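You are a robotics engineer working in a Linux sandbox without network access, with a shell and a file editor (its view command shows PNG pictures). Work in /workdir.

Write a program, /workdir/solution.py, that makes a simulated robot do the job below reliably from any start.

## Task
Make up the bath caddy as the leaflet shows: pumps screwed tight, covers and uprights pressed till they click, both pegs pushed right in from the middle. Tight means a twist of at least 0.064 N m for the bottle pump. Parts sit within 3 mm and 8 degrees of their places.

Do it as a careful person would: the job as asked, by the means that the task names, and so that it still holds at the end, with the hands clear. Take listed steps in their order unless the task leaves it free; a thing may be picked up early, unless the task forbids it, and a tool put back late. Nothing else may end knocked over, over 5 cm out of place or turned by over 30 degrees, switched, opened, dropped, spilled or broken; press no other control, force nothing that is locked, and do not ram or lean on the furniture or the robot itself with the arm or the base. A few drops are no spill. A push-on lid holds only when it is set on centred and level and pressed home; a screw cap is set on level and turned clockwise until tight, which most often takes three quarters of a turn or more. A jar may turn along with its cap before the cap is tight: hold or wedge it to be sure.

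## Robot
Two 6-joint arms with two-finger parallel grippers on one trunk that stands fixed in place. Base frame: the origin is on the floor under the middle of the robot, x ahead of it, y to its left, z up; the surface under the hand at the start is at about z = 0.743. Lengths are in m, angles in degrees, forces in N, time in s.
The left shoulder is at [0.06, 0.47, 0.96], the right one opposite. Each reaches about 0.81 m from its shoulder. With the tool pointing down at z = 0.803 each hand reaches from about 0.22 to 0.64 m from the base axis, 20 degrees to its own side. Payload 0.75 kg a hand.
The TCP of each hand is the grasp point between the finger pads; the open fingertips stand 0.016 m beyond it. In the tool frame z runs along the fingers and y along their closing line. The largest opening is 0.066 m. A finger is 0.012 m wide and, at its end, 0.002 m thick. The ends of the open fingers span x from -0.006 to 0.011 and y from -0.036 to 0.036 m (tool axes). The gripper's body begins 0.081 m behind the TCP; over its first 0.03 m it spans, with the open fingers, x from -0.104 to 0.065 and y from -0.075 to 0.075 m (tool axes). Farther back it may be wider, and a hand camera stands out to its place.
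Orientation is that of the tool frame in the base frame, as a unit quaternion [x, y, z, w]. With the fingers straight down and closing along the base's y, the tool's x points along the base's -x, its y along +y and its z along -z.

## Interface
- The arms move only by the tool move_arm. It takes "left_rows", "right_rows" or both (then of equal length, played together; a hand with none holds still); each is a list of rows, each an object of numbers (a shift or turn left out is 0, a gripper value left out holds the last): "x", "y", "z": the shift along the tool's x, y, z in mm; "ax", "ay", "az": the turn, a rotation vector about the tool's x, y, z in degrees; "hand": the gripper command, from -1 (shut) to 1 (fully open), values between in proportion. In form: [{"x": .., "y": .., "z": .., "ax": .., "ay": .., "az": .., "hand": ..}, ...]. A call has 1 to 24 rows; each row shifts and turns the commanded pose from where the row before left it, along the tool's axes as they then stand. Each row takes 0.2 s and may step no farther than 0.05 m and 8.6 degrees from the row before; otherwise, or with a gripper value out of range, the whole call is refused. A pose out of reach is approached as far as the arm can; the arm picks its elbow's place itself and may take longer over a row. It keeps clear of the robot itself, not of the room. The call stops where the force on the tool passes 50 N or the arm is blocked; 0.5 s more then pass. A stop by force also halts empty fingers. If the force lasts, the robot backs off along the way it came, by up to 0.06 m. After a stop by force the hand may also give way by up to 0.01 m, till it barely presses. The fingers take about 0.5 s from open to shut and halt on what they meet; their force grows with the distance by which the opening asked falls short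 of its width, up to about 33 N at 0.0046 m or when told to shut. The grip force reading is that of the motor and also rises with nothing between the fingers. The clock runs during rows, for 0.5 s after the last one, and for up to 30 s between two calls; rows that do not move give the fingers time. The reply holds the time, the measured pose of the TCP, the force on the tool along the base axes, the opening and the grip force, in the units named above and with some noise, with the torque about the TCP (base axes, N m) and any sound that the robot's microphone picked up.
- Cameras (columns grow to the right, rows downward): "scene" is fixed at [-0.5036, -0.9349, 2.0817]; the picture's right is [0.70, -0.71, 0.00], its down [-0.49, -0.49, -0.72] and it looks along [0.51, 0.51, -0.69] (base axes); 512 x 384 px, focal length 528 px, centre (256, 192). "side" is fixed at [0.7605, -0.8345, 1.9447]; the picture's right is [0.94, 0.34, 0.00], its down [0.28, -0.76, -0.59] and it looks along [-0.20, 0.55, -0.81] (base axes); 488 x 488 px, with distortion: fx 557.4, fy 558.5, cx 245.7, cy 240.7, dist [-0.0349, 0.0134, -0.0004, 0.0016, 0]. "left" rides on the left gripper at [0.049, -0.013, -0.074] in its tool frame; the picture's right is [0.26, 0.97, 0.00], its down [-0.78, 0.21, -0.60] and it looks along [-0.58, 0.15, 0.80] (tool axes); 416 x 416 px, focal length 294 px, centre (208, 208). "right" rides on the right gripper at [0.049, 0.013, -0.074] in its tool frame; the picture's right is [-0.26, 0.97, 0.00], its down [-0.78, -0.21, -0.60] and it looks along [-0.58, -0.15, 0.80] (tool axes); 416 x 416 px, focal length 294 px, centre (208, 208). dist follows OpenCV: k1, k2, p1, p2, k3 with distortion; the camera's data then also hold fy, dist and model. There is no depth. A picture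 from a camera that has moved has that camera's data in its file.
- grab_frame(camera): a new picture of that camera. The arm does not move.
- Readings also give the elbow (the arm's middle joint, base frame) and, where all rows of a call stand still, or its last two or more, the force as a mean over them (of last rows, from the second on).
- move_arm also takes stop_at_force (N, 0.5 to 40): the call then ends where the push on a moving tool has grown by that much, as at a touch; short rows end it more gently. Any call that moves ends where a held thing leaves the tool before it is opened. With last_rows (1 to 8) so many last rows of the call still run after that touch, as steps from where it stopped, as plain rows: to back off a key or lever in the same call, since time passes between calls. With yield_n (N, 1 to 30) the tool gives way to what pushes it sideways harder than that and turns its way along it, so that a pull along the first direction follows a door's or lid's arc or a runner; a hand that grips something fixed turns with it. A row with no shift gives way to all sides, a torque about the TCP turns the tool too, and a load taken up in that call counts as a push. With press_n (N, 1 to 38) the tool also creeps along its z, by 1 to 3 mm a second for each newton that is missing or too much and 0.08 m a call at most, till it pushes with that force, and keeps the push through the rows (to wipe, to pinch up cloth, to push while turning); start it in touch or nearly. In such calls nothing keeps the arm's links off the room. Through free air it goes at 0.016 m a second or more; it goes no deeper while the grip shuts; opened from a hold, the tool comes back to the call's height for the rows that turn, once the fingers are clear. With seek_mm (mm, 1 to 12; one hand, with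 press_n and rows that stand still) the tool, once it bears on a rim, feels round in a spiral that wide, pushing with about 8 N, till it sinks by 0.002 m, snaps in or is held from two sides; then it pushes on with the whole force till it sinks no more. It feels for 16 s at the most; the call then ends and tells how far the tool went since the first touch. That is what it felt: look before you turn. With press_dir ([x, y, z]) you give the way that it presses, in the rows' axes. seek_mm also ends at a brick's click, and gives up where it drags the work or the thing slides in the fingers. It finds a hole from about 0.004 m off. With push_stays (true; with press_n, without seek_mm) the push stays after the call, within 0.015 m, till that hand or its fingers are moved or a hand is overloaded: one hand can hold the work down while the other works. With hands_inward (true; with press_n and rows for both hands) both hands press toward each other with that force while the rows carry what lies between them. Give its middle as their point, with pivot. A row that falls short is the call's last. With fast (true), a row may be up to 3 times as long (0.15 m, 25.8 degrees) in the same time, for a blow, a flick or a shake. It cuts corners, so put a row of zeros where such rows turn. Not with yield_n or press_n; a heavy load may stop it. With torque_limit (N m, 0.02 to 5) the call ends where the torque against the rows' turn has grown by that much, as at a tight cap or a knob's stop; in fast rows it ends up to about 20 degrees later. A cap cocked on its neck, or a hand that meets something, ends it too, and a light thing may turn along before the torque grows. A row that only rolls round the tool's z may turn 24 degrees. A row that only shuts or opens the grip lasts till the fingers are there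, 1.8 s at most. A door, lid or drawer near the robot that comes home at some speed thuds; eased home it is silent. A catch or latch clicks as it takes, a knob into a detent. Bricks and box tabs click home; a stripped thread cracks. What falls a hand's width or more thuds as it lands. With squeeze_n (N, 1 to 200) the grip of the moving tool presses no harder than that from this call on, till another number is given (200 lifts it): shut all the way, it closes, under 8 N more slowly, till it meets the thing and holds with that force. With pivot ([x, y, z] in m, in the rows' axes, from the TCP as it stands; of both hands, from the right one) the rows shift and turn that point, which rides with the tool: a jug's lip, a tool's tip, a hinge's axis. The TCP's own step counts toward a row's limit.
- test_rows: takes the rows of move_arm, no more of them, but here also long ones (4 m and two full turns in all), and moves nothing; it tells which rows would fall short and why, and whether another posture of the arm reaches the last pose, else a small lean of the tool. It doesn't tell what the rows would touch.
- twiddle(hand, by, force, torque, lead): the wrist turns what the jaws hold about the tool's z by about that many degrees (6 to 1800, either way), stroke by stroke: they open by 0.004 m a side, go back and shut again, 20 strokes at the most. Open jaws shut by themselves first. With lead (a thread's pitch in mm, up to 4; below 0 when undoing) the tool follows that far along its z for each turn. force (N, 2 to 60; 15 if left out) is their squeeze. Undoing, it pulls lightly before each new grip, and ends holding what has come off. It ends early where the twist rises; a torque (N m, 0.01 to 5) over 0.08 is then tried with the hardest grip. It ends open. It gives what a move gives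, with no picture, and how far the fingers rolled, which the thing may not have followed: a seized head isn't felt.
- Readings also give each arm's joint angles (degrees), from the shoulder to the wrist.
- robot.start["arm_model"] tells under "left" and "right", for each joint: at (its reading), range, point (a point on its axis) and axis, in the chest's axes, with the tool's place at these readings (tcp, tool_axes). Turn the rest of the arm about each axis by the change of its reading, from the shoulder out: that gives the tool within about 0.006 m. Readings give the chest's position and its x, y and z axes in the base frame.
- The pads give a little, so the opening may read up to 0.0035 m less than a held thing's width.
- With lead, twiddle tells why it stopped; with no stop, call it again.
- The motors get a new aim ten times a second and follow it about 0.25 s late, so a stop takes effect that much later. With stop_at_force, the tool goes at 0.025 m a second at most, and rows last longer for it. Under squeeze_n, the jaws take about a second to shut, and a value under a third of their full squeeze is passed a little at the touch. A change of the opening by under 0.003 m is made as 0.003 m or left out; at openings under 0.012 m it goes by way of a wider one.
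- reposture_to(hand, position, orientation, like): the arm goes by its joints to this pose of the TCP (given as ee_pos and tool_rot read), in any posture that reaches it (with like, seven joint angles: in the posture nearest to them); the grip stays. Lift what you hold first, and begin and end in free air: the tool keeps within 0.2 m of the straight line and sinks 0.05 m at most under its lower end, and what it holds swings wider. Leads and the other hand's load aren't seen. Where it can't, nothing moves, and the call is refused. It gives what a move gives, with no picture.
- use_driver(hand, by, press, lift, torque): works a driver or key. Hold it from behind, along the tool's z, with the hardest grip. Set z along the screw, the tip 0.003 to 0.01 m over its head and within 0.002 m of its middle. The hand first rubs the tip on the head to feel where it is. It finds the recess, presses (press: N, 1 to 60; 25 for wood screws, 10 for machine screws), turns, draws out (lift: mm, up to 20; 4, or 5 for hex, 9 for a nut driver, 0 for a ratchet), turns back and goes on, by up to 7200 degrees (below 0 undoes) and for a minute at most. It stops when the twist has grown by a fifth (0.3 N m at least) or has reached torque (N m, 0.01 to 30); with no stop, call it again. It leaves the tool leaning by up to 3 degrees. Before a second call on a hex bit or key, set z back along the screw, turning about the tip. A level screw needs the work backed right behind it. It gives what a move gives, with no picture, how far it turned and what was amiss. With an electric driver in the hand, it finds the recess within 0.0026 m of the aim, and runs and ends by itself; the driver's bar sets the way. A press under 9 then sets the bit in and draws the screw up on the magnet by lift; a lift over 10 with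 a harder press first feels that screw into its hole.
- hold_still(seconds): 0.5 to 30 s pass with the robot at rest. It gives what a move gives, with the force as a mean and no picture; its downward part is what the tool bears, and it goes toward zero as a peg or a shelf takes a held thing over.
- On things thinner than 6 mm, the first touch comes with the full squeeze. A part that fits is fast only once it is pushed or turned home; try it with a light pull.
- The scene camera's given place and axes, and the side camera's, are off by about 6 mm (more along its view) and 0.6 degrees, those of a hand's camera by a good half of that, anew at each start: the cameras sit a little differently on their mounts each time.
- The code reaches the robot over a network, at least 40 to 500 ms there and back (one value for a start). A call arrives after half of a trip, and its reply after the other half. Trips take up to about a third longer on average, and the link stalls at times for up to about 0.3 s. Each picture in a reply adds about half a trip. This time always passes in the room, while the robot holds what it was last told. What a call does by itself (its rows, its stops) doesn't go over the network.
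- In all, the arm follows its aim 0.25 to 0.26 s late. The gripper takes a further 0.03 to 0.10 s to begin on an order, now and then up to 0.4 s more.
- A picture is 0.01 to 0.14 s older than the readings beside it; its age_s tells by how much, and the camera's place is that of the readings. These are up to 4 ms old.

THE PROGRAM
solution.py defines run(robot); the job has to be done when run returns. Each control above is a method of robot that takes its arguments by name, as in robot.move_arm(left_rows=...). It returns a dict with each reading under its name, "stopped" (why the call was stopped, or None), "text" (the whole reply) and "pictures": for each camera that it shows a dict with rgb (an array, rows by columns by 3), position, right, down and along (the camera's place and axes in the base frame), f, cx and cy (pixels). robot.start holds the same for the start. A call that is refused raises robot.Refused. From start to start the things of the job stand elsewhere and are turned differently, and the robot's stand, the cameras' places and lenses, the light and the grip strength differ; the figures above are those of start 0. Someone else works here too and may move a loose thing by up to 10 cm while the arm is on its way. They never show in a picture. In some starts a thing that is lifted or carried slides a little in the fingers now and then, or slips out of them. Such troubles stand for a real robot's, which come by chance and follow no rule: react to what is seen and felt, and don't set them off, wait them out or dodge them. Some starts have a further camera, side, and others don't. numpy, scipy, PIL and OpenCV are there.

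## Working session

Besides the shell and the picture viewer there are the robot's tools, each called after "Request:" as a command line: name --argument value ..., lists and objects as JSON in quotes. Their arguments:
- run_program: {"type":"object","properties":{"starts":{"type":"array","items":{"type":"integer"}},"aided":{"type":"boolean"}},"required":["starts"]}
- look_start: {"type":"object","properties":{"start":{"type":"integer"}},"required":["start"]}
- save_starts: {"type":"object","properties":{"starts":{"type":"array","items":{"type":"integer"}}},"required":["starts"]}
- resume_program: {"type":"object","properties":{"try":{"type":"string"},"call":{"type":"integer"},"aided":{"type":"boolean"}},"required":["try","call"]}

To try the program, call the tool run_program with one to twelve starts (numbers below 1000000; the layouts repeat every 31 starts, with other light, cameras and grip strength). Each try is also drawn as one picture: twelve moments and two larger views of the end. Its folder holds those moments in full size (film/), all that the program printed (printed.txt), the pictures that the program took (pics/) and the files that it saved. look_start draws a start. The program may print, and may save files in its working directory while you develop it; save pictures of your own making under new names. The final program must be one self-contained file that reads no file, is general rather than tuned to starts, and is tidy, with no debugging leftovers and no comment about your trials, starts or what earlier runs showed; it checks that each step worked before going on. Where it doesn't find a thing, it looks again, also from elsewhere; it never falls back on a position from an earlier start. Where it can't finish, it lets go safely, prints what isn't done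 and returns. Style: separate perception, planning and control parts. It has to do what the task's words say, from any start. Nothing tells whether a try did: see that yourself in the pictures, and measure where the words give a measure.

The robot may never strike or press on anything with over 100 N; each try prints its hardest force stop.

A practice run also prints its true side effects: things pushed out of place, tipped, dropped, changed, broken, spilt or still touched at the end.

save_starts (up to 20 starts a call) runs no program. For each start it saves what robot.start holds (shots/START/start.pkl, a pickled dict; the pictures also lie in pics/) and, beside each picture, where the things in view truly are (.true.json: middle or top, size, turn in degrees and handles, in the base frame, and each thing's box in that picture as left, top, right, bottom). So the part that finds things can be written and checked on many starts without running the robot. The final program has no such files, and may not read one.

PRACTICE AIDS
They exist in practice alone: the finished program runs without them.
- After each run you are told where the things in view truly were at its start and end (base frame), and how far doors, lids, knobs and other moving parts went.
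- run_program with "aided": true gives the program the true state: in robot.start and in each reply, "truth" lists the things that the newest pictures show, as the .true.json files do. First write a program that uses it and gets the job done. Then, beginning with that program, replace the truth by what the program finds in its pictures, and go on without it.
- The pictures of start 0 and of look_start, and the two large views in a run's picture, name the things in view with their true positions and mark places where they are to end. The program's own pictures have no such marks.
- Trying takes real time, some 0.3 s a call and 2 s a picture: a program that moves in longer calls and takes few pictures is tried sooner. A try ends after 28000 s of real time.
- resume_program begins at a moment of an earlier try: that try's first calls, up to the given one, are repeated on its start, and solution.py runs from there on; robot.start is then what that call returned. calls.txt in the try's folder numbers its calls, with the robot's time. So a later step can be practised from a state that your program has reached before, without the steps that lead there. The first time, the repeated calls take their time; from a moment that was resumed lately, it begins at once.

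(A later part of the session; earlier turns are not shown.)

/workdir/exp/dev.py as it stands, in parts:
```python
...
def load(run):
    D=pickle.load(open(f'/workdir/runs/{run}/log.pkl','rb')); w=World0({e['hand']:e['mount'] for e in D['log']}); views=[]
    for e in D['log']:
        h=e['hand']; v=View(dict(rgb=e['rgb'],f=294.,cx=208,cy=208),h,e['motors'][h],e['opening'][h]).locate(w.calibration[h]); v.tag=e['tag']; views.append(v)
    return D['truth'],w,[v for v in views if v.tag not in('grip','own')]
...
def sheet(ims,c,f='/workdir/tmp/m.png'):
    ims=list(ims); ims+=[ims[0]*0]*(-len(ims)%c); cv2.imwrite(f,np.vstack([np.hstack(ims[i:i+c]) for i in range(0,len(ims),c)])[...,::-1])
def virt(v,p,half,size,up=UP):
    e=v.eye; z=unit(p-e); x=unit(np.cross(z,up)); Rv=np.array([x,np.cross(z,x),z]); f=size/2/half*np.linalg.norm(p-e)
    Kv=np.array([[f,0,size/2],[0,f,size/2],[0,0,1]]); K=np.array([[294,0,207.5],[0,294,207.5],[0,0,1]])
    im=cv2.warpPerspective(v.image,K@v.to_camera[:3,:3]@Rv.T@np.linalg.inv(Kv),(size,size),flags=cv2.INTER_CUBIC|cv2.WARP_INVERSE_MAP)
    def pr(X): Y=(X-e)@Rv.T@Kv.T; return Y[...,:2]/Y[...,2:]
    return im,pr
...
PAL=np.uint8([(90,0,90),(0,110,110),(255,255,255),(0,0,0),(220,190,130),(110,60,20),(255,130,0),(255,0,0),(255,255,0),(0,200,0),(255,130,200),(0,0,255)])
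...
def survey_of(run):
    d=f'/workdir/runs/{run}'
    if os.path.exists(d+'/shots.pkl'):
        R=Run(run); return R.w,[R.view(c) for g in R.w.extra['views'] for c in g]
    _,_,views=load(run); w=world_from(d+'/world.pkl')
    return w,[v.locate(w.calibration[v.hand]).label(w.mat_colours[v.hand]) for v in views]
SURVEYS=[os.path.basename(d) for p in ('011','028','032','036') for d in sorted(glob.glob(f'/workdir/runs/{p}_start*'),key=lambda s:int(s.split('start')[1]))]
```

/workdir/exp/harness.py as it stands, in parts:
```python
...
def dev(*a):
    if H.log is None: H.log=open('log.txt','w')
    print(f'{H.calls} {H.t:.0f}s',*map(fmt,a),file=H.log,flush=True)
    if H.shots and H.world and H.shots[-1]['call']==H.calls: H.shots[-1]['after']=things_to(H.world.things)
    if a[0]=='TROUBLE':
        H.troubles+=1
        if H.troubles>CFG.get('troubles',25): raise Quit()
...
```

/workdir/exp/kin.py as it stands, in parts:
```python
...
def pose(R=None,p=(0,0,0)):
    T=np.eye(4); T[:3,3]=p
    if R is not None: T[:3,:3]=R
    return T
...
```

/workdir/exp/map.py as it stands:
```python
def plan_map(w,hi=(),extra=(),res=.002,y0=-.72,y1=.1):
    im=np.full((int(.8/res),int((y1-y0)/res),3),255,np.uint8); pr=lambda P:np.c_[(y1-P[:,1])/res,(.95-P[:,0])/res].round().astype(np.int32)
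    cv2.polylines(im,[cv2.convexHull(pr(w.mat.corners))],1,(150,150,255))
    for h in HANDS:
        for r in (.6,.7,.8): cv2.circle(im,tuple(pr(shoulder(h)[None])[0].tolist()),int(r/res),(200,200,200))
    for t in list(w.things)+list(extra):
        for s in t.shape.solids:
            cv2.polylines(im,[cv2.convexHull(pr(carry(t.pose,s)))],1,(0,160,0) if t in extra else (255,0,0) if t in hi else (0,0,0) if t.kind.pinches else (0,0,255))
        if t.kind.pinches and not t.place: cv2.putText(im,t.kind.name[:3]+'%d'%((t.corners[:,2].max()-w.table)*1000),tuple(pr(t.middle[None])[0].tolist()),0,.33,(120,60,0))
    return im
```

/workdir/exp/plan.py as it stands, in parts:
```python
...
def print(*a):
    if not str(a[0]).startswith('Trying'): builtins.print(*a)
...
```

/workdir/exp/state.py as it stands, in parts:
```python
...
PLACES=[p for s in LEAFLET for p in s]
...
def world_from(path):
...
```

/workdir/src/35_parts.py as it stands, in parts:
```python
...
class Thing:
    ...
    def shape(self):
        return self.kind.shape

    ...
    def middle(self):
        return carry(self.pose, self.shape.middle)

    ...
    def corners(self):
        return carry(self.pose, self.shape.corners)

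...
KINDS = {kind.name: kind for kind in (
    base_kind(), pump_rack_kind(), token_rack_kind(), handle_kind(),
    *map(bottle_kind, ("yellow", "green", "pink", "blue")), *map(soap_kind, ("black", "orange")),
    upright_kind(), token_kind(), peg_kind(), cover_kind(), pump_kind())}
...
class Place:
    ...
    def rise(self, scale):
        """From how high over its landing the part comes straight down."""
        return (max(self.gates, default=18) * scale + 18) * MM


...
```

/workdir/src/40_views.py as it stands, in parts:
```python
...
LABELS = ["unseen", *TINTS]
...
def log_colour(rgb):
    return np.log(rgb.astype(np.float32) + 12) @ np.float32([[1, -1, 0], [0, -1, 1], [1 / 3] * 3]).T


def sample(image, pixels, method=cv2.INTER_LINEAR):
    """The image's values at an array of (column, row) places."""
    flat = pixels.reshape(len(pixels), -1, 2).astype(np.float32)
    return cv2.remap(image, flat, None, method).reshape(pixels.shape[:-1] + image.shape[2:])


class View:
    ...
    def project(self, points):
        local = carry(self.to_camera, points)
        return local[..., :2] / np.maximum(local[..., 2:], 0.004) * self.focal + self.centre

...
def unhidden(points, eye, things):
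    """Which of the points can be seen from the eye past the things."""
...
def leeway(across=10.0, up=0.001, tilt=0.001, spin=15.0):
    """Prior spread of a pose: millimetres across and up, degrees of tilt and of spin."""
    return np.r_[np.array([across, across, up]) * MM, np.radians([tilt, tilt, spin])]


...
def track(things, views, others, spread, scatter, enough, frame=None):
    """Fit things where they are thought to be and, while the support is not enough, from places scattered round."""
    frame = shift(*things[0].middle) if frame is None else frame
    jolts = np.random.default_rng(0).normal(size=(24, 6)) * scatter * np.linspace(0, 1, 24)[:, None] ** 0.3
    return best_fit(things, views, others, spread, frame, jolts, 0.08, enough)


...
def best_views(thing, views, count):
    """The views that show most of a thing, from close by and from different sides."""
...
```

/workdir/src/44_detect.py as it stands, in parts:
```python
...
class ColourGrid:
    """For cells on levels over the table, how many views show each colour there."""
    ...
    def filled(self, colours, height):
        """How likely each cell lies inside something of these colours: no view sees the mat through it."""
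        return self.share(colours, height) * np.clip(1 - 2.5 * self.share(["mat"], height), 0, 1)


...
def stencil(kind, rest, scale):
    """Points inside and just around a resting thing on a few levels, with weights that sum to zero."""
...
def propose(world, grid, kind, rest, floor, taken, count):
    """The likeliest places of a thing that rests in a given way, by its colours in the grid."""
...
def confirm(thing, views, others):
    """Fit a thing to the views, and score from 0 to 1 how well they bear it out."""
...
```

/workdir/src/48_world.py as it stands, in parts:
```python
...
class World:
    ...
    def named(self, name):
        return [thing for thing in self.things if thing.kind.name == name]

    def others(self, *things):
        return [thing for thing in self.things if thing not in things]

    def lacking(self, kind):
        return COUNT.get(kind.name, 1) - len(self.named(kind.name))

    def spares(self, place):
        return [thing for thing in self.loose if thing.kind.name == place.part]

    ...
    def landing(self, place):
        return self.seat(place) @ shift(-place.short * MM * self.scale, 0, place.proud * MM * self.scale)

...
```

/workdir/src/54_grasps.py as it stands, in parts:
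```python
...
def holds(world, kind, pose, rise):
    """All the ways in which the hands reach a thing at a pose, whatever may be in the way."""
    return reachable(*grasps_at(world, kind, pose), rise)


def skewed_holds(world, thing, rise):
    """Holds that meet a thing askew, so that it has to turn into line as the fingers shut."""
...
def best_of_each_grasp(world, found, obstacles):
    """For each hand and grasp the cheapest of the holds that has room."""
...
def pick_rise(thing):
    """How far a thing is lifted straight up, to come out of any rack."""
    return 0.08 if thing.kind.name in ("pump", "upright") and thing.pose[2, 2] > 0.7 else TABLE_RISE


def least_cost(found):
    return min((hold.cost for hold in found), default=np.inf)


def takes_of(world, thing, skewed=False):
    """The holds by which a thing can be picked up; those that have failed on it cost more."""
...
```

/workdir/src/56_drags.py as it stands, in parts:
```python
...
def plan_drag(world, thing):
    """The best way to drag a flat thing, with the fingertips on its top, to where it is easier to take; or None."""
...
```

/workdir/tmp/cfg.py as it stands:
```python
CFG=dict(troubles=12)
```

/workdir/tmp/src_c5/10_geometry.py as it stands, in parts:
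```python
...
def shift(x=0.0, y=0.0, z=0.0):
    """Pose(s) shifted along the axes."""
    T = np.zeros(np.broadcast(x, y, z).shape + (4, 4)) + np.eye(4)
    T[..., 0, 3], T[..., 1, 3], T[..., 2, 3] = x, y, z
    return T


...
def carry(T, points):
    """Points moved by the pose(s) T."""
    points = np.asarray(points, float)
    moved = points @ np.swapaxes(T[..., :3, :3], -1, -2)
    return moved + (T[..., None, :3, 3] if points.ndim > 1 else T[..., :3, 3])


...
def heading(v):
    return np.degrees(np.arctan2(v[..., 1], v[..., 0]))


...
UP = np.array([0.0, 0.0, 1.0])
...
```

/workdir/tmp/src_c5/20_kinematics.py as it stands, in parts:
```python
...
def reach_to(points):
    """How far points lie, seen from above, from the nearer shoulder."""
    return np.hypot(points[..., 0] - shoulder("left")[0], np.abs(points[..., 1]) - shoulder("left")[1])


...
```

Request:
run_program --starts '[29,30,37,49,50,54]'

```text
start 29: the program ran to its end; ended at 1991 s after 1003 calls; force stops 0; side effects: none; picture: runs/037_start29/film.png
truly, at the start (base frame, m): caddy base middle [0.518, -0.067, 0.748], turned -84.0 degrees; blue refill bottle middle [0.422, 0.421, 0.777], turned 115.0 degrees; pink refill bottle middle [0.592, 0.254, 0.777], turned -18.0 degrees; green refill bottle middle [0.646, 0.064, 0.777], turned -88.0 degrees; yellow refill bottle middle [0.572, 0.141, 0.777], turned -48.0 degrees; orange wrapped soap middle [0.689, -0.087, 0.764], turned 111.0 degrees; black wrapped soap middle [0.388, -0.03, 0.764], turned 163.0 degrees; wooden bath token middle [0.654, -0.408, 0.772], turned -84.0 degrees; caddy handle middle [0.406, -0.363, 0.741], turned -96.0 degrees; locking peg middle [0.613, -0.559, 0.743], turned -30.0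 degrees; locking peg middle [0.556, -0.498, 0.743], turned -54.0 degrees; bottle pump middle [0.479, 0.316, 0.788], turned -84.0 degrees; clear pump cover middle [0.361, 0.049, 0.753], turned -10.0 degrees; bottle pump middle [0.376, 0.249, 0.748], turned -119.0 degrees; clear pump cover middle [0.365, 0.17, 0.753], turned -122.0 degrees; bottle pump middle [0.454, 0.193, 0.753], turned 128.0 degrees
truly, at the end (base frame, m): caddy base middle [0.403, -0.201, 0.748], turned -84.0 degrees; blue refill bottle middle [0.422, 0.421, 0.777], turned 115.0 degrees; pink refill bottle middle [0.592, 0.254, 0.777], turned -18.0 degrees; green refill bottle middle [0.646, 0.064, 0.777], turned -88.0 degrees; yellow refill bottle middle [0.572, 0.141, 0.777], turned -48.0 degrees; orange wrapped soap middle [0.689, -0.087, 0.764], turned 111.0 degrees; black wrapped soap middle [0.367, -0.205, 0.77], turned 96.0 degrees; wooden bath token middle [0.404, -0.2, 0.775], turned 96.0 degrees; caddy handle middle [0.465, -0.418, 0.741], turned -134.0 degrees; locking peg middle [0.613, -0.559, 0.743], turned -30.0 degrees; locking peg middle [0.556, -0.498, 0.743], turned -54.0 degrees; bottle pump middle [0.479, 0.316, 0.788], turned -84.0 degrees; clear pump cover middle [0.361, 0.049, 0.753], turned -10.0 degrees; bottle pump middle [0.376, 0.249, 0.748], turned -119.0 degrees; clear pump cover middle [0.365, 0.17, 0.753], turned -122.0 degrees; bottle pump middle [0.454, 0.193, 0.753], turned 128.0 degrees
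done 2 of 20; troubles 13 cpu 314

start 30: the program ran to its end; ended at 3194 s after 1538 calls; force stops 0; side effects: none; picture: runs/037_start30/film.png
truly, at the start (base frame, m): caddy base middle [0.532, -0.024, 0.746], turned -88.0 degrees; blue refill bottle middle [0.363, 0.22, 0.774], turned 67.0 degrees; pink refill bottle middle [0.679, 0.092, 0.774], turned 168.0 degrees; green refill bottle middle [0.768, 0.313, 0.774], turned -65.0 degrees; yellow refill bottle middle [0.603, 0.2, 0.774], turned -94.0 degrees; orange wrapped soap middle [0.453, -0.258, 0.761], turned -55.0 degrees; black wrapped soap middle [0.756, -0.263, 0.761], turned 111.0 degrees; wooden bath token middle [0.604, -0.372, 0.768], turned -93.0 degrees; caddy handle middle [0.371, -0.112, 0.738], turned -100.0 degrees; locking peg middle [0.372, -0.378, 0.741], turned 15.0 degrees; locking peg middle [0.649, -0.416, 0.741], turned -117.0 degrees; bottle pump middle [0.634, 0.432, 0.745], turned 65.0 degrees; clear pump cover middle [0.372, 0.15, 0.751], turned 56.0 degrees; bottle pump middle [0.501, 0.343, 0.745], turned -20.0 degrees; clear pump cover middle [0.35, 0.305, 0.751], turned -177.0 degrees; bottle pump middle [0.465, 0.261, 0.75], turned 175.0 degrees
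truly, at the end (base frame, m): caddy base middle [0.383, -0.022, 0.746], turned -88.0 degrees; blue refill bottle middle [0.417, 0.038, 0.779], turned -178.0 degrees; pink refill bottle middle [0.42, -0.079, 0.779], turned 92.0 degrees; green refill bottle middle [0.346, 0.035, 0.779], turned -178.0 degrees; yellow refill bottle middle [0.35, -0.081, 0.779], turned -178.0 degrees; orange wrapped soap middle [0.419, -0.021, 0.766], turned 92.0 degrees; black wrapped soap middle [0.347, -0.024, 0.766], turned 92.0 degrees; wooden bath token middle [0.383, -0.022, 0.771], turned -88.0 degrees; caddy handle middle [0.383, -0.022, 0.881], turned 92.0 degrees; locking peg middle [0.38, 0.075, 0.895], turned 93.0 degrees; locking peg middle [0.387, -0.118, 0.895], turned -88.0 degrees; bottle pump middle [0.346, 0.035, 0.798], turned 106.0 degrees; clear pump cover middle [0.417, 0.038, 0.826], turned 78.0 degrees; bottle pump middle [0.35, -0.081, 0.798], turned -144.0 degrees; clear pump cover middle [0.346, 0.035, 0.826], turned 82.0 degrees; bottle pump middle [0.417, 0.038, 0.798], turned 150.0 degrees
done 20 of 20; troubles 9 cpu 288

start 37: the program ran to its end; ended at 2847 s after 1348 calls; force stops 0; side effects: caddy cover1 is still touched; picture: runs/037_start37/film.png
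truly, at the start (base frame, m): caddy base middle [0.579, -0.076, 0.762], turned -88.0 degrees; blue refill bottle middle [0.458, -0.069, 0.79], turned 87.0 degrees; pink refill bottle middle [0.446, 0.4, 0.79], turned -167.0 degrees; green refill bottle middle [0.759, 0.206, 0.79], turned -59.0 degrees; yellow refill bottle middle [0.631, 0.286, 0.79], turned 113.0 degrees; orange wrapped soap middle [0.41, -0.198, 0.777], turned -28.0 degrees; black wrapped soap middle [0.724, -0.12, 0.777], turned 171.0 degrees; wooden bath token middle [0.69, -0.412, 0.785], turned -87.0 degrees; caddy handle middle [0.48, -0.395, 0.755], turned -108.0 degrees; locking peg middle [0.58, -0.496, 0.757], turned -107.0 degrees; locking peg middle [0.607, -0.31, 0.757], turned -15.0 degrees; bottle pump middle [0.633, 0.406, 0.761], turned -5.0 degrees; clear pump cover middle [0.461, 0.087, 0.767], turned -62.0 degrees; bottle pump middle [0.518, 0.283, 0.761], turned 172.0 degrees; clear pump cover middle [0.431, 0.181, 0.767], turned 10.0 degrees; bottle pump middle [0.543, 0.211, 0.801], turned -24.0 degrees
truly, at the end (base frame, m): caddy base middle [0.401, 0.002, 0.762], turned -92.0 degrees; blue refill bottle middle [0.528, 0.487, 0.769], turned 169.0 degrees; pink refill bottle middle [0.435, -0.056, 0.796], turned -92.0 degrees; green refill bottle middle [0.367, 0.061, 0.796], turned 178.0 degrees; yellow refill bottle middle [0.363, -0.054, 0.796], turned -2.0 degrees; orange wrapped soap middle [0.436, 0.0, 0.783], turned 88.0 degrees; black wrapped soap middle [0.365, 0.004, 0.783], turned -92.0 degrees; wooden bath token middle [0.401, 0.002, 0.787], turned -92.0 degrees; caddy handle middle [0.48, -0.395, 0.755], turned -108.0 degrees; locking peg middle [0.58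, -0.496, 0.757], turned -107.0 degrees; locking peg middle [0.607, -0.31, 0.757], turned -15.0 degrees; bottle pump middle [0.524, 0.468, 0.769], turned -11.0 degrees; clear pump cover middle [0.364, -0.055, 0.894], turned 119.0 degrees; bottle pump middle [0.367, 0.061, 0.815], turned -38.0 degrees; clear pump cover middle [0.367, 0.061, 0.842], turned -134.0 degrees; bottle pump middle [0.435, -0.056, 0.815], turned 153.0 degrees
done 13 of 20; troubles 13 cpu 330

start 49: the program ran to its end; ended at 3067 s after 1534 calls; force stops 0; side effects: none; picture: runs/037_start49/film.png
truly, at the start (base frame, m): caddy base middle [0.435, 0.109, 0.754], turned -3.0 degrees; blue refill bottle middle [0.613, 0.432, 0.786], turned -75.0 degrees; pink refill bottle middle [0.619, 0.232, 0.786], turned -15.0 degrees; green refill bottle middle [0.691, 0.496, 0.786], turned 31.0 degrees; yellow refill bottle middle [0.643, 0.133, 0.786], turned 88.0 degrees; orange wrapped soap middle [0.321, -0.009, 0.771], turned 176.0 degrees; black wrapped soap middle [0.327, -0.188, 0.771], turned -137.0 degrees; wooden bath token middle [0.616, -0.269, 0.78], turned -89.0 degrees; caddy handle middle [0.447, -0.13, 0.746], turned -78.0 degrees; locking peg middle [0.534, -0.344, 0.748], turned -158.0 degrees; locking peg middle [0.544, -0.156, 0.748], turned 58.0 degrees; bottle pump middle [0.435, 0.535, 0.753], turned -164.0 degrees; clear pump cover middle [0.348, 0.328, 0.76], turned 2.0 degrees; bottle pump middle [0.457, 0.415, 0.753], turned 21.0 degrees; clear pump cover middle [0.414, 0.348, 0.767], turned -89.0 degrees; bottle pump middle [0.481, 0.336, 0.797], turned 9.0 degrees
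truly, at the end (base frame, m): caddy base middle [0.402, 0.133, 0.754], turned -72.0 degrees; blue refill bottle middle [0.422, 0.209, 0.793], turned 108.0 degrees; pink refill bottle middle [0.462, 0.081, 0.793], turned -73.0 degrees; green refill bottle middle [0.343, 0.184, 0.793], turned 106.0 degrees; yellow refill bottle middle [0.384, 0.057, 0.793], turned -73.0 degrees; orange wrapped soap middle [0.441, 0.145, 0.778], turned 107.0 degrees; black wrapped soap middle [0.364, 0.12, 0.778], turned -72.0 degrees; wooden bath token middle [0.403, 0.133, 0.783], turned -72.0 degrees; caddy handle middle [0.403, 0.134, 0.91], turned -73.0 degrees; locking peg middle [0.369, 0.239, 0.926], turned 107.0 degrees; locking peg middle [0.437, 0.027, 0.926], turned -73.0 degrees; bottle pump middle [0.422, 0.209, 0.815], turned 44.0 degrees; clear pump cover middle [0.422, 0.209, 0.846], turned 105.0 degrees; bottle pump middle [0.343, 0.184, 0.815], turned -161.0 degrees; clear pump cover middle [0.462, 0.081, 0.846], turned -102.0 degrees; bottle pump middle [0.462, 0.081, 0.815], turned 157.0 degrees
done 20 of 20; troubles 8 cpu 304

start 50: the program ran to its end; ended at 2153 s after 1089 calls; force stops 0; side effects: none; picture: runs/037_start50/film.png
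truly, at the start (base frame, m): caddy base middle [0.336, -0.08, 0.758], turned -99.0 degrees; blue refill bottle middle [0.464, 0.401, 0.789], turned 4.0 degrees; pink refill bottle middle [0.557, -0.135, 0.789], turned -87.0 degrees; green refill bottle middle [0.679, 0.263, 0.789], turned 12.0 degrees; yellow refill bottle middle [0.6, 0.415, 0.789], turned 21.0 degrees; orange wrapped soap middle [0.545, -0.044, 0.774], turned 27.0 degrees; black wrapped soap middle [0.404, -0.575, 0.774], turned -177.0 degrees; wooden bath token middle [0.541, -0.457, 0.783], turned -93.0 degrees; caddy handle middle [0.287, -0.403, 0.749], turned -104.0 degrees; locking peg middle [0.4, -0.304, 0.752], turned -22.0 degrees; locking peg middle [0.476, -0.333, 0.752], turned -37.0 degrees; bottle pump middle [0.517, 0.339, 0.757], turned 169.0 degrees; clear pump cover middle [0.379, 0.097, 0.77], turned -95.0 degrees; bottle pump middle [0.573, 0.201, 0.757], turned -158.0 degrees; clear pump cover middle [0.311, 0.114, 0.77], turned -57.0 degrees; bottle pump middle [0.475, 0.161, 0.8], turned -93.0 degrees
truly, at the end (base frame, m): caddy base middle [0.335, -0.08, 0.758], turned -98.0 degrees; blue refill bottle middle [0.384, -0.022, 0.795], turned 81.0 degrees; pink refill bottle middle [0.365, -0.149, 0.795], turned -9.0 degrees; green refill bottle middle [0.306, -0.011, 0.795], turned -98.0 degrees; yellow refill bottle middle [0.6, 0.415, 0.789], turned 21.0 degrees; orange wrapped soap middle [0.374, -0.085, 0.781], turned 81.0 degrees; black wrapped soap middle [0.296, -0.074, 0.781], turned -99.0 degrees; wooden bath token middle [0.335, -0.079, 0.786], turned 81.0 degrees; caddy handle middle [0.287, -0.403, 0.749], turned -104.0 degrees; locking peg middle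 [0.4, -0.304, 0.752], turned -22.0 degrees; locking peg middle [0.476, -0.333, 0.752], turned -37.0 degrees; bottle pump middle [0.509, 0.34, 0.757], turned 172.0 degrees; clear pump cover middle [0.379, 0.097, 0.77], turned -95.0 degrees; bottle pump middle [0.573, 0.201, 0.757], turned -158.0 degrees; clear pump cover middle [0.311, 0.114, 0.77], turned -57.0 degrees; bottle pump middle [0.475, 0.161, 0.8], turned -93.0 degrees
done 6 of 20; troubles 13 cpu 329

start 54: the program ran to its end; ended at 3999 s after 1790 calls; force stops 0; side effects: none; picture: runs/037_start54/film.png
truly, at the start (base frame, m): caddy base middle [0.494, 0.047, 0.745], turned 159.0 degrees; blue refill bottle middle [0.341, 0.329, 0.774], turned -59.0 degrees; pink refill bottle middle [0.306, 0.186, 0.774], turned 86.0 degrees; green refill bottle middle [0.509, 0.498, 0.774], turned -178.0 degrees; yellow refill bottle middle [0.686, 0.355, 0.774], turned -137.0 degrees; orange wrapped soap middle [0.477, -0.274, 0.761], turned -145.0 degrees; black wrapped soap middle [0.313, -0.172, 0.761], turned 87.0 degrees; wooden bath token middle [0.561, -0.335, 0.769], turned -93.0 degrees; caddy handle middle [0.374, -0.222, 0.738], turned -95.0 degrees; locking peg middle [0.301, -0.418, 0.74], turned -75.0 degrees; locking peg middle [0.514, -0.436, 0.74], turned -3.0 degrees; bottle pump middle [0.641, 0.482, 0.744], turned 163.0 degrees; clear pump cover middle [0.377, 0.215, 0.75], turned 116.0 degrees; bottle pump middle [0.619, 0.269, 0.744], turned -83.0 degrees; clear pump cover middle [0.305, 0.242, 0.756], turned -94.0 degrees; bottle pump middle [0.45, 0.333, 0.744], turned 177.0 degrees
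truly, at the end (base frame, m): caddy base middle [0.393, 0.015, 0.745], turned 86.0 degrees; blue refill bottle middle [0.435, 0.072, 0.78], turned 86.0 degrees; pink refill bottle middle [0.425, -0.047, 0.78], turned 86.0 degrees; green refill bottle middle [0.36, 0.078, 0.78], turned -94.0 degrees; yellow refill bottle middle [0.351, -0.042, 0.78], turned 176.0 degrees; orange wrapped soap middle [0.43, 0.012, 0.767], turned 86.0 degrees; black wrapped soap middle [0.357, 0.017, 0.767], turned -94.0 degrees; wooden bath token middle [0.393, 0.014, 0.771], turned -94.0 degrees; caddy handle middle [0.387, -0.324, 0.738], turned 78.0 degrees; locking peg middle [0.301, -0.418, 0.74], turned -75.0 degrees; locking peg middle [0.514, -0.436, 0.74], turned -3.0 degrees; bottle pump middle [0.425, -0.047, 0.8], turned -127.0 degrees; clear pump cover middle [0.435, 0.072, 0.828], turned 86.0 degrees; bottle pump middle [0.435, 0.072, 0.8], turned 85.0 degrees; clear pump cover middle [0.351, -0.042, 0.828], turned 49.0 degrees; bottle pump middle [0.36, 0.078, 0.8], turned 84.0 degrees
done 16 of 20; troubles 13 cpu 403
```

```bash
cd /workdir; for s in 29 50 54; do echo "## $s"; tools/brief 037_start$s 18 | cut -c1-115; done
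```

```text
## 29
210 407s ===== back orange soap cpu 77 real 385
187 371s MOVE black soap right 156 final cost 0.46 0.93 at [387.3 -27.5 761.1] tilt 0.00 q [54 53 59 -0 68 -19]
210 407s TROUBLE search
275 529s TROUBLE search
340 656s TROUBLE search
406 792s TROUBLE search
472 922s TROUBLE search
540 1061s TROUBLE search
607 1200s TROUBLE search
673 1337s TROUBLE search
739 1466s ===== back orange soap cpu 240 real 1155
739 1466s TROUBLE search
803 1596s TROUBLE search
869 1722s TROUBLE search
936 1858s TROUBLE search
1003 1991s TROUBLE search
## 50
233 453s ===== back right pink bottle cpu 83 real 450
233 453s MOVE pink bottle right 2 final cost 0.14 0.28 at [551.3 -131.5 789.2] tilt 15.0 q [38 50 61 -10 57 -141]
255 505s TROUBLE the caddy is not where it was
360 704s ===== front right yellow bottle cpu 110 real 663
332 651s MOVE green bottle left 4 final cost 0.34 0.71 at [668 268.8 789.2] tilt 30.0 q [-24 53 61 24 44 131]
360 704s TROUBLE search
427 829s TROUBLE search
493 965s TROUBLE search
560 1100s TROUBLE search
625 1224s TROUBLE search
692 1357s TROUBLE search
759 1485s TROUBLE search
825 1614s TROUBLE search
892 1751s ===== front right yellow bottle cpu 269 real 1423
892 1751s TROUBLE search
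957 1885s TROUBLE search
1023 2024s TROUBLE search
1089 2153s TROUBLE search
## 54
740 1660s ===== front right pump cpu 172 real 1495
757 1693s MOVE pump left 6 final cost 1.43 2.28 at [516.6 508 744.5] tilt 46.0 q [25 49 88 -50 67 134]
820 1840s    >> stopped in row 1 (right hand): the held thing left the tool
821 1841s TROUBLE the right arm was stopped (stopped in row 1 (right hand): the held thing left the tool; the comma
1067 2358s ===== right upright cpu 204 real 2179
1019 2247s MOVE upright right 173 final cost 1.68 5.51 at [655.8 -324.1 738.9] tilt 15.0 q [6 54 65 15 52 121]
1067 2358s TROUBLE search
1132 2507s TROUBLE search
1199 2654s TROUBLE search
1266 2803s TROUBLE search
1330 2944s TROUBLE search
1395 3091s TROUBLE search
1462 3247s TROUBLE search
1528 3398s TROUBLE search
1593 3542s ===== right upright cpu 346 real 2998
1593 3542s TROUBLE search
1659 3696s TROUBLE search
1725 3851s TROUBLE search
```

```bash
cd /workdir && export OMP_NUM_THREADS=1 && cat > exp/why.py <<'E'
# why.py RUN/cpN ... : why the next place has no plan; map -> tmp/m.png
exec(open('/workdir/exp/dev.py').read()); exec(open('/workdir/exp/map.py').read())
ims=[]; S=lambda H:'%d/%.1f%s'%(len(H),least_cost(H),''.join(sorted({h.hand[0] for h in H})))
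for f in sys.argv[1:]:
    w=world_from(f'/workdir/runs/{f}.pkl'); p=next(p for i,p in enumerate(PLACES) if i not in w.extra['finished'])
    H=holds(w,KINDS[p.part],w.landing(p),p.rise(w.scale)); print(f,p,'k %.3f'%w.scale,'lack',[k for k in KINDS if w.lacking(KINDS[k])])
    for t in w.spares(p):
        print(' ',t.middle,'reach %.3f up %.2f score %.2f'%(reach_to(t.middle),t.pose[2,2],t.score),'leaves',S(H),S(best_of_each_grasp(w,H,w.others(t))),'takes',S(holds(w,t.kind,t.pose,pick_rise(t))),S(takes_of(w,t)),'skew',S(skewed_holds(w,t,.05)),S(takes_of(w,t,True)),'drag',bool(plan_drag(w,t)))
    ims.append(plan_map(w,w.named(p.part),y0=-.62,y1=.6,res=.0024))
sheet(ims,min(3,len(ims)))
E
python exp/why.py 037_start29/cp210 037_start50/cp360 037_start54/cp1067
```

```text
037_start29/cp210 back orange soap k 0.969 lack []
  [ 0.69 -0.09  0.76] reach 0.737 up 1.00 score 0.87 leaves 168/0.1r 55/0.5r takes 0/inf 0/inf skew 0/inf 0/inf drag False
037_start50/cp360 front right yellow bottle k 1.043 lack ['yellow bottle']
037_start54/cp1067 right upright k 0.965 lack []
  [ 0.61 -0.1   0.74] reach 0.665 up -0.00 score 0.72 leaves 408/0.1lr 174/0.1lr takes 0/inf 0/inf skew 540/7.9r 0/inf drag True
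```

View /workdir/tmp/m.png

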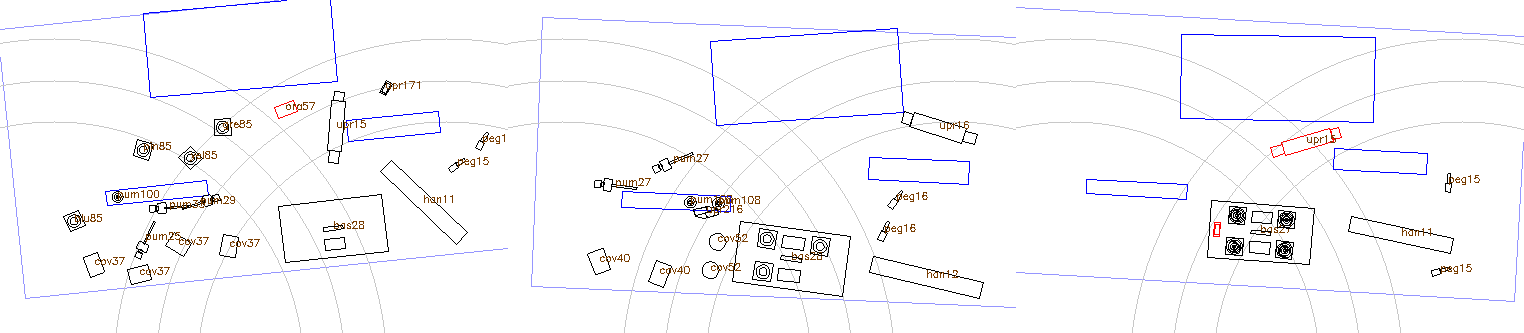

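```bash
cd /workdir && export OMP_NUM_THREADS=1 && sed -n 1,100p src/20_kinematics.py | grep -v '^$' | sed -n 4,82p; grep -E "DRAG|dragged|sight upright|SIDESTEP" runs/037_start54/log.txt | cut -c1-110; grep -m1 " lack " runs/037_start50/log.txt
```

```text
UPPER_ARM = (0.05955, 0.3)
FOREARM = 0.3
WRIST_TO_TCP = 0.1997
JOINT_AXES = "zyyxyx"
LINKS = (shift(), shift(), shift(UPPER_ARM[0], 0, UPPER_ARM[1]) @ turn("y", -90), shift(FOREARM), shift(), shift(),
         shift(WRIST_TO_TCP) @ turn("y", 90))
JOINT_SIGNS = {"left": np.array([-1, 1, 1, -1, 1, -1]), "right": np.ones(6)}
def shoulder(hand):
    return np.array([0.06, 0.47 * SIDE[hand], 0.96])
def reach_to(points):
    """How far points lie, seen from above, from the nearer shoulder."""
    return np.hypot(points[..., 0] - shoulder("left")[0], np.abs(points[..., 1]) - shoulder("left")[1])
def nearer_hand(point):
    return "left" if point[1] > 0 else "right"
def link_frames(hand, q, errors=(np.eye(4),) * 6):
    """The frames in which the six joints turn, then the tool's, for one posture or many."""
    q = np.asarray(q, float)
    T, frames = shift(*shoulder(hand)), []
    for i, axis in enumerate(JOINT_AXES):
        frames.append(T @ (LINKS[i] @ errors[i]))
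        T = frames[-1] @ turn(axis, q[..., i])
    return frames + [T @ LINKS[6]]
def forward(hand, q):
    return link_frames(hand, q)[-1]
def joint_axes(hand, q):
    """A point on each joint's axis, the axes' directions, and the tool's pose."""
    frames = link_frames(hand, q)
    points = np.array([frame[:3, 3] for frame in frames[:6]])
    axes = np.array([frame[:3, "xyz".index(axis)] for frame, axis in zip(frames, JOINT_AXES)])
    return points, axes, frames[6]
def jacobian(hand, q):
    """The tool's shift (m) and turn (rad) in the base frame for a degree of each joint."""
    points, axes, tool = joint_axes(hand, q)
    return np.radians(np.vstack([np.cross(axes, tool[:3, 3] - points).T, axes.T]))
def pose_gap(A, B):
    """The shift and the turn, in the base frame, that take pose A to pose B."""
    return np.r_[B[:3, 3] - A[:3, 3], unscrew(B @ inverse(A))[3:]]
def joint_step(hand, q, A, B):
    """The small change of posture q that moves the tool from A to B."""
    return np.linalg.lstsq(jacobian(hand, q), pose_gap(A, B), rcond=1e-3)[0]
def posture(hand, T):
    """Joint angles, elbow up, for tool pose(s); NaN where out of reach."""
    upper = np.hypot(*UPPER_ARM)
    crank = np.degrees(np.arctan2(*UPPER_ARM))
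    wrist = T[..., :3, 3] - T[..., :3, 2] * WRIST_TO_TCP - shoulder(hand)
    span = np.linalg.norm(wrist, axis=-1)
    with np.errstate(invalid="ignore"):
        rise = np.arccos((upper ** 2 + span ** 2 - FOREARM ** 2) / (2 * upper * span))
        bend = np.arccos((upper ** 2 + FOREARM ** 2 - span ** 2) / (2 * upper * FOREARM))
    q0 = heading(wrist)
    q1 = np.degrees(np.arctan2(np.hypot(wrist[..., 0], wrist[..., 1]), wrist[..., 2]) - rise) - crank
    q2 = 180 - np.degrees(bend) + crank
    M = turn("y", 90 - q1 - q2) @ turn("z", -q0) @ T @ turn("y", -90)
    q3 = np.degrees(np.arctan2(M[..., 1, 0], -M[..., 2, 0]))
    q4 = np.degrees(np.arccos(np.clip(M[..., 0, 0], -1, 1)))
    q5 = np.degrees(np.arctan2(M[..., 0, 1], M[..., 0, 2]))
    return np.stack([q0, q1, q2, q3, q4, q5], -1)
def joint_margin(q):
    """Degrees by which postures stay clear of the joint stops, a straight elbow and a straight wrist."""
    low = np.array([-150, -70, 25, -168, 16, -168])
    high = np.array([150, 67, 165, 168, 118, 168])
    return np.nan_to_num(np.minimum(q - low, high - q).min(-1), nan=-99.0)
def steps_between(hand, postures):
    """The shifts (mm) and turns (degrees), along the tool's own axes, from each posture to the next."""
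    poses = forward(hand, postures)
    steps = inverse(poses[:-1]) @ poses[1:]
    return steps[:, :3, 3] / MM, Rotation.from_matrix(steps[:, :3, :3]).as_rotvec(degrees=True)
def measure_path(hand, postures, stride, twist):
    """A path's postures, close together, and how far along each is in steps of stride mm or twist degrees."""
    count = len(postures)
151 340s DRAG upright right tilt 12.2 [614.7 -199.4 763.8] [-96 72 0 0 -0 -0]
155 356s sight upright 0.94 [0.4 0]
156 360s dragged [3 0.6 0.4 0.2 -0.6 -0.1]
160 379s dragged [-0.2 -0.8 -9.1 -0.1 0 -0]
193 444s DRAG upright right tilt 16.2 [615.4 -174.1 763.8] [-96 216 0 0 0 -0]
195 452s sight upright 0.92 [0.5 0.1]
196 455s dragged [2.8 2.1 0.6 0.5 -0.8 -0.1]
199 470s dragged [0.6 0.7 -5.4 0.1 -0.4 0.1]
235 547s DRAG upright right tilt 20.0 [617.7 -154.5 763.8] [-96 216 0 -0 -0 -0]
239 563s sight upright 0.93 [1 0.1]
240 566s dragged [3.7 1.5 0.8 0.2 -0.6 0.1]
243 581s dragged [-0.2 0.4 -6.7 -0.1 -0.2 -0]
279 660s DRAG upright right tilt 24.3 [615.4 -125.4 763.7] [-96 168 0 0 -0 0]
283 675s sight upright 0.93 [0.5 0]
284 678s dragged [4.2 1.7 1.1 0.4 -1 -0]
286 690s dragged [1.3 1.7 -4 0.3 -0.6 0.1]
1022 2260s sight upright 0.89 [0.4 0.2]
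1026 2267s SIDESTEP [-15 -26 0]
112 198s bas94 lea0 pum91 tok96 han91 gre64 pin79 blu60 bla62 ora84 upr85 tok72 peg78 peg74 cov90 cov86 cov80 cov73 pum82 pum81 pum83 pum82 k 1.04 lack ['yellow bottle', 'upright']
```

```bash
cd /workdir && export OMP_NUM_THREADS=1 && cat > exp/lab.py <<'E'
# lab.py RUN x y [z] ... : best survey views of spots with their labels
exec(open('/workdir/exp/dev.py').read())
w,views=survey_of(sys.argv[1]); rows=[]
for a in sys.argv[2:]:
    x,y,z=map(float,a.split(',')); p=np.array([x,y,w.table+z]); t=Thing(KINDS['cover'],shift(*p-.025*UP)); A=[];B=[]
    for v in best_views(t,views,4):
        A.append(virt(v,p,.08,170)[0]); im=v.image; v.image=PAL[v.labels]; B.append(virt(v,p,.08,170)[0]); v.image=im
        print(v.hand,(log_colour(sample(v.image,v.project(p[None])))-w.mat_colours[v.hand])[0],end=' ')
    rows+=A+B; print()
print(w.mat_colours); sheet(rows,8)
E
python exp/lab.py 037_start50 .595,.418,.04 .735,-.36,.02; python - <<'E'
import pickle
s=pickle.load(open('/workdir/shots/0/start.pkl','rb')); print([j['range'] for j in s['arm_model']['right']['joints']] if 'joints' in s['arm_model']['right'] else s['arm_model']['right'].keys())
E
```

```text
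left [ 0.4  -0.85  0.45] left [ 0.36 -0.7   0.57] left [ 0.43 -0.77  0.32] left [ 0.2  -0.09  1.14] 
right [ 0.12 -0.13 -0.49] right [ 0.06 -0.07 -0.25] right [ 0.24 -0.34  0.55] right [-0.   -0.   -0.18] 
{'left': array([-0.27,  0.  ,  4.34], dtype=float32), 'right': array([-0.1 ,  0.07,  4.4 ], dtype=float32)}
dict_keys(['at', 'range', 'point', 'axis', 'slides', 'tcp', 'tool_axes'])
```

View /workdir/tmp/m.png

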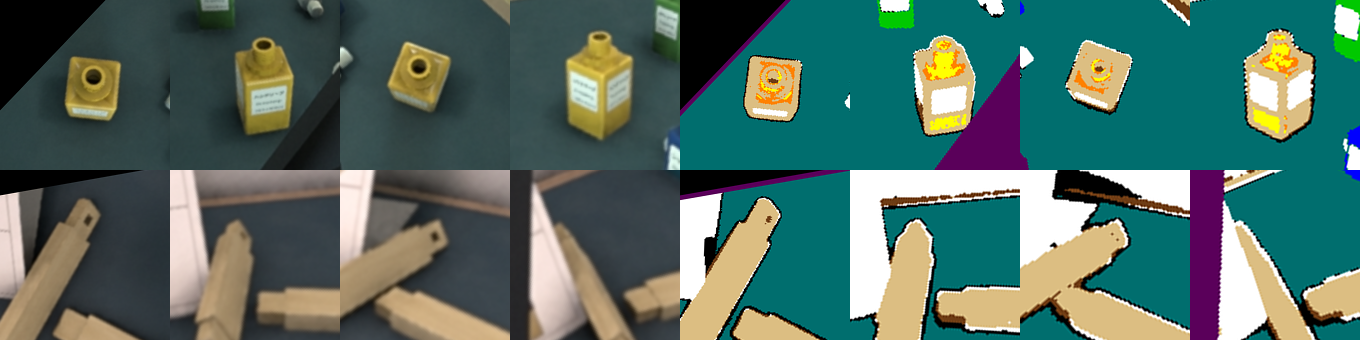

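```bash
cd /workdir && export OMP_NUM_THREADS=1 && sed -i "s/('011','028','032','036')/('011','028','032','036','037')/" exp/dev.py && cat > tmp/t.py <<'E'
exec(open('/workdir/exp/dev.py').read())
from collections import defaultdict
D=defaultdict(list)
for r in SURVEYS[11:]:
    w,views=survey_of(r)
    for t in w.loose:
        vs=best_views(t,views,7); core=carry(t.pose,t.shape.core)
        L=np.concatenate([sample(v.labels,v.project(core),cv2.INTER_NEAREST)*unhidden(core,v.eye,w.others(t)) for v in vs])
        D[t.kind.name].append(np.bincount(L,minlength=len(LABELS))[1:]/max(1,np.count_nonzero(L)))
for k,v in D.items():
    v=np.array(v); own=v[:,[LABELS.index(c)-1 for c in KINDS[k].colours]].sum(1)
    print(k,'own',np.sort(own)[[0,1,len(own)//2]],' '.join(f'{LABELS[i+1]}:{np.median(v[:,i]):.2f}/{v[:,i].max():.2f}' for i in range(v.shape[1]) if v[:,i].max()>.12 and LABELS[i+1] not in KINDS[k].colours))
E
cat > tmp/u.py <<'E'
exec(open('/workdir/exp/dev.py').read())
print(np.array(pickle.load(open('/workdir/shots/0/start.pkl','rb'))['arm_model']['right']['range']).tolist())
w,views=survey_of('037_start50'); k=KINDS['upright']; g=ColourGrid(views,w.table,w.things)
for r in k.rests:
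    for s,t in propose(w,g,k,r,0,w.things,3): m=t.middle; print(k.rests.index(r),'%.2f'%s,m,'%.0f'%heading(t.pose[:,2]),'->%.2f'%confirm(t,views,w.things),t.middle)
t=max(world_from('/workdir/runs/032_start19/world.pkl').named('upright'),key=lambda t:t.middle[0]); print(t.middle,t.score,t.pose[2,:3]); w,views=survey_of('037_start50'); t.pose=shift(z=w.table-t.corners[:,2].min())@t.pose
print(track([t],best_views(t,views,7),w.things,leeway(),leeway(8,spin=3),.8),confirm(t,views,w.things),t.middle,heading(t.pose[:,2]))
sheet([np.uint8(255*g.filled(k.colours,h)[100:190,180:270].T[::-1,::-1,None].repeat(3,2).repeat(2,0).repeat(2,1)) for h in stencil(k,k.rests[2],w.scale)[0]],3)
E
python tmp/t.py > tmp/a.txt & python tmp/u.py; wait; cat tmp/a.txt
```

```text
[[-175.0, 175.0], [-104.0, 70.0], [0.0, 0.0], [2.0, 178.0], [-175.0, 175.0], [-105.0, 126.0], [-175.0, 175.0]]
0 0.28 [ 0.67 -0.32  0.75] 161 ->0.24 [ 0.67 -0.31  0.75]
0 0.23 [ 0.65 -0.31  0.75] 156 ->0.24 [ 0.64 -0.3   0.75]
0 0.23 [ 0.79 -0.35  0.75] 180 ->0.13 [ 0.78 -0.35  0.75]
1 0.32 [ 0.38 -0.7   0.84] 0 ->0.14 [ 0.38 -0.71  0.84]
1 0.30 [ 0.75 -0.35  0.84] 0 ->0.06 [ 0.75 -0.35  0.83]
1 0.26 [ 0.62 -0.3   0.84] 0 ->0.08 [ 0.63 -0.3   0.84]
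2 0.32 [ 0.76 -0.35  0.76] 176 ->0.14 [ 0.76 -0.35  0.76]
2 0.29 [ 0.64 -0.38  0.76] -109 ->0.25 [ 0.65 -0.39  0.76]
2 0.29 [ 0.66 -0.32  0.76] 158 ->0.21 [ 0.66 -0.32  0.76]
[ 0.74 -0.36  0.76] 0.76783650081321 [0. 1. 0.]
0.1907978849652481 0.17163209883299432 [ 0.74 -0.35  0.76] -16.604962403071166
handle own [0.6  0.62 0.94] wood:0.00/0.35 orange:0.00/0.14
yellow bottle own [0.34 0.35 0.58] white:0.23/0.30 wood:0.19/0.39
green bottle own [0.56 0.61 0.68] white:0.28/0.38 wood:0.00/0.27
pink bottle own [0.51 0.52 0.67] white:0.25/0.35 brown:0.05/0.25
blue bottle own [0.53 0.56 0.62] mat:0.08/0.16 white:0.27/0.33 wood:0.00/0.12
black soap own [0.57 0.86 0.96] mat:0.01/0.43
orange soap own [0.73 0.8  0.93] wood:0.03/0.18 red:0.00/0.17 yellow:0.00/0.19
upright own [0.65 0.65 0.98] white:0.00/0.21 brown:0.01/0.35
token own [0.91 0.99 1.  ] 
peg own [0.51 0.56 0.94] orange:0.00/0.44 pink:0.01/0.25
cover own [0.58 0.58 0.99] mat:0.01/0.42 wood:0.00/0.31
pump own [0.18 0.2  0.9 ] black:0.06/0.36 wood:0.00/0.73
```

```bash
cd /workdir && wc -l src/*.py && ls runs | tail -20 && cat tools/brief && cat tools/dev.sh && cat tools/mk.sh
```

```text
    28 src/00_header.py
    86 src/10_geometry.py
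   185 src/20_kinematics.py
   111 src/30_shapes.py
   208 src/35_parts.py
   245 src/40_views.py
   112 src/42_calibrate.py
   237 src/44_detect.py
   190 src/48_world.py
   126 src/50_paths.py
   351 src/54_grasps.py
    78 src/56_drags.py
   181 src/60_arm.py
   116 src/70_hands.py
   341 src/80_handling.py
   192 src/90_task.py
  2787 total
032_start18
032_start19
032_start20
032_start21
032_start22
033_start17
034_start17
035_start19
036_start23
036_start24
036_start25
036_start26
036_start27
036_start28
037_start29
037_start30
037_start37
037_start49
037_start50
037_start54
#!/bin/bash
# brief RUN : only troubles with the MOVE and header before them
awk '/=====/{h=$0;hp=0;next} /MOVE/{m=$0;mp=0;next} /TROUBLE|>>|Trace|Error|stuck|Not done|not done/{ if ($0 ~ /torque grew|heard: snap/) next; if(!hp){print h;hp=1}; if(!mp&&m!=""){print m;mp=1}; print}' /workdir/runs/$1/log.txt | cut -c1-130 | head -${2:-40}
#!/bin/bash
# usage: dev.sh 'dict(resume=..., stop=[...], troubles=..)' [extra file]
cd /workdir; echo "CFG=${1:-dict()}" > tmp/cfg.py; tools/mk.sh src/*.py exp/state.py tmp/cfg.py exp/harness.py $2
#!/bin/bash
# usage: mk.sh files... -> solution.py
cd /workdir; python3 - "$@" <<'PY'
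import sys
open('solution.py','w').write('\n\n'.join(open(f).read().strip('\n')+'\n' for f in sys.argv[1:]))
PY
python3 -m py_compile solution.py
```

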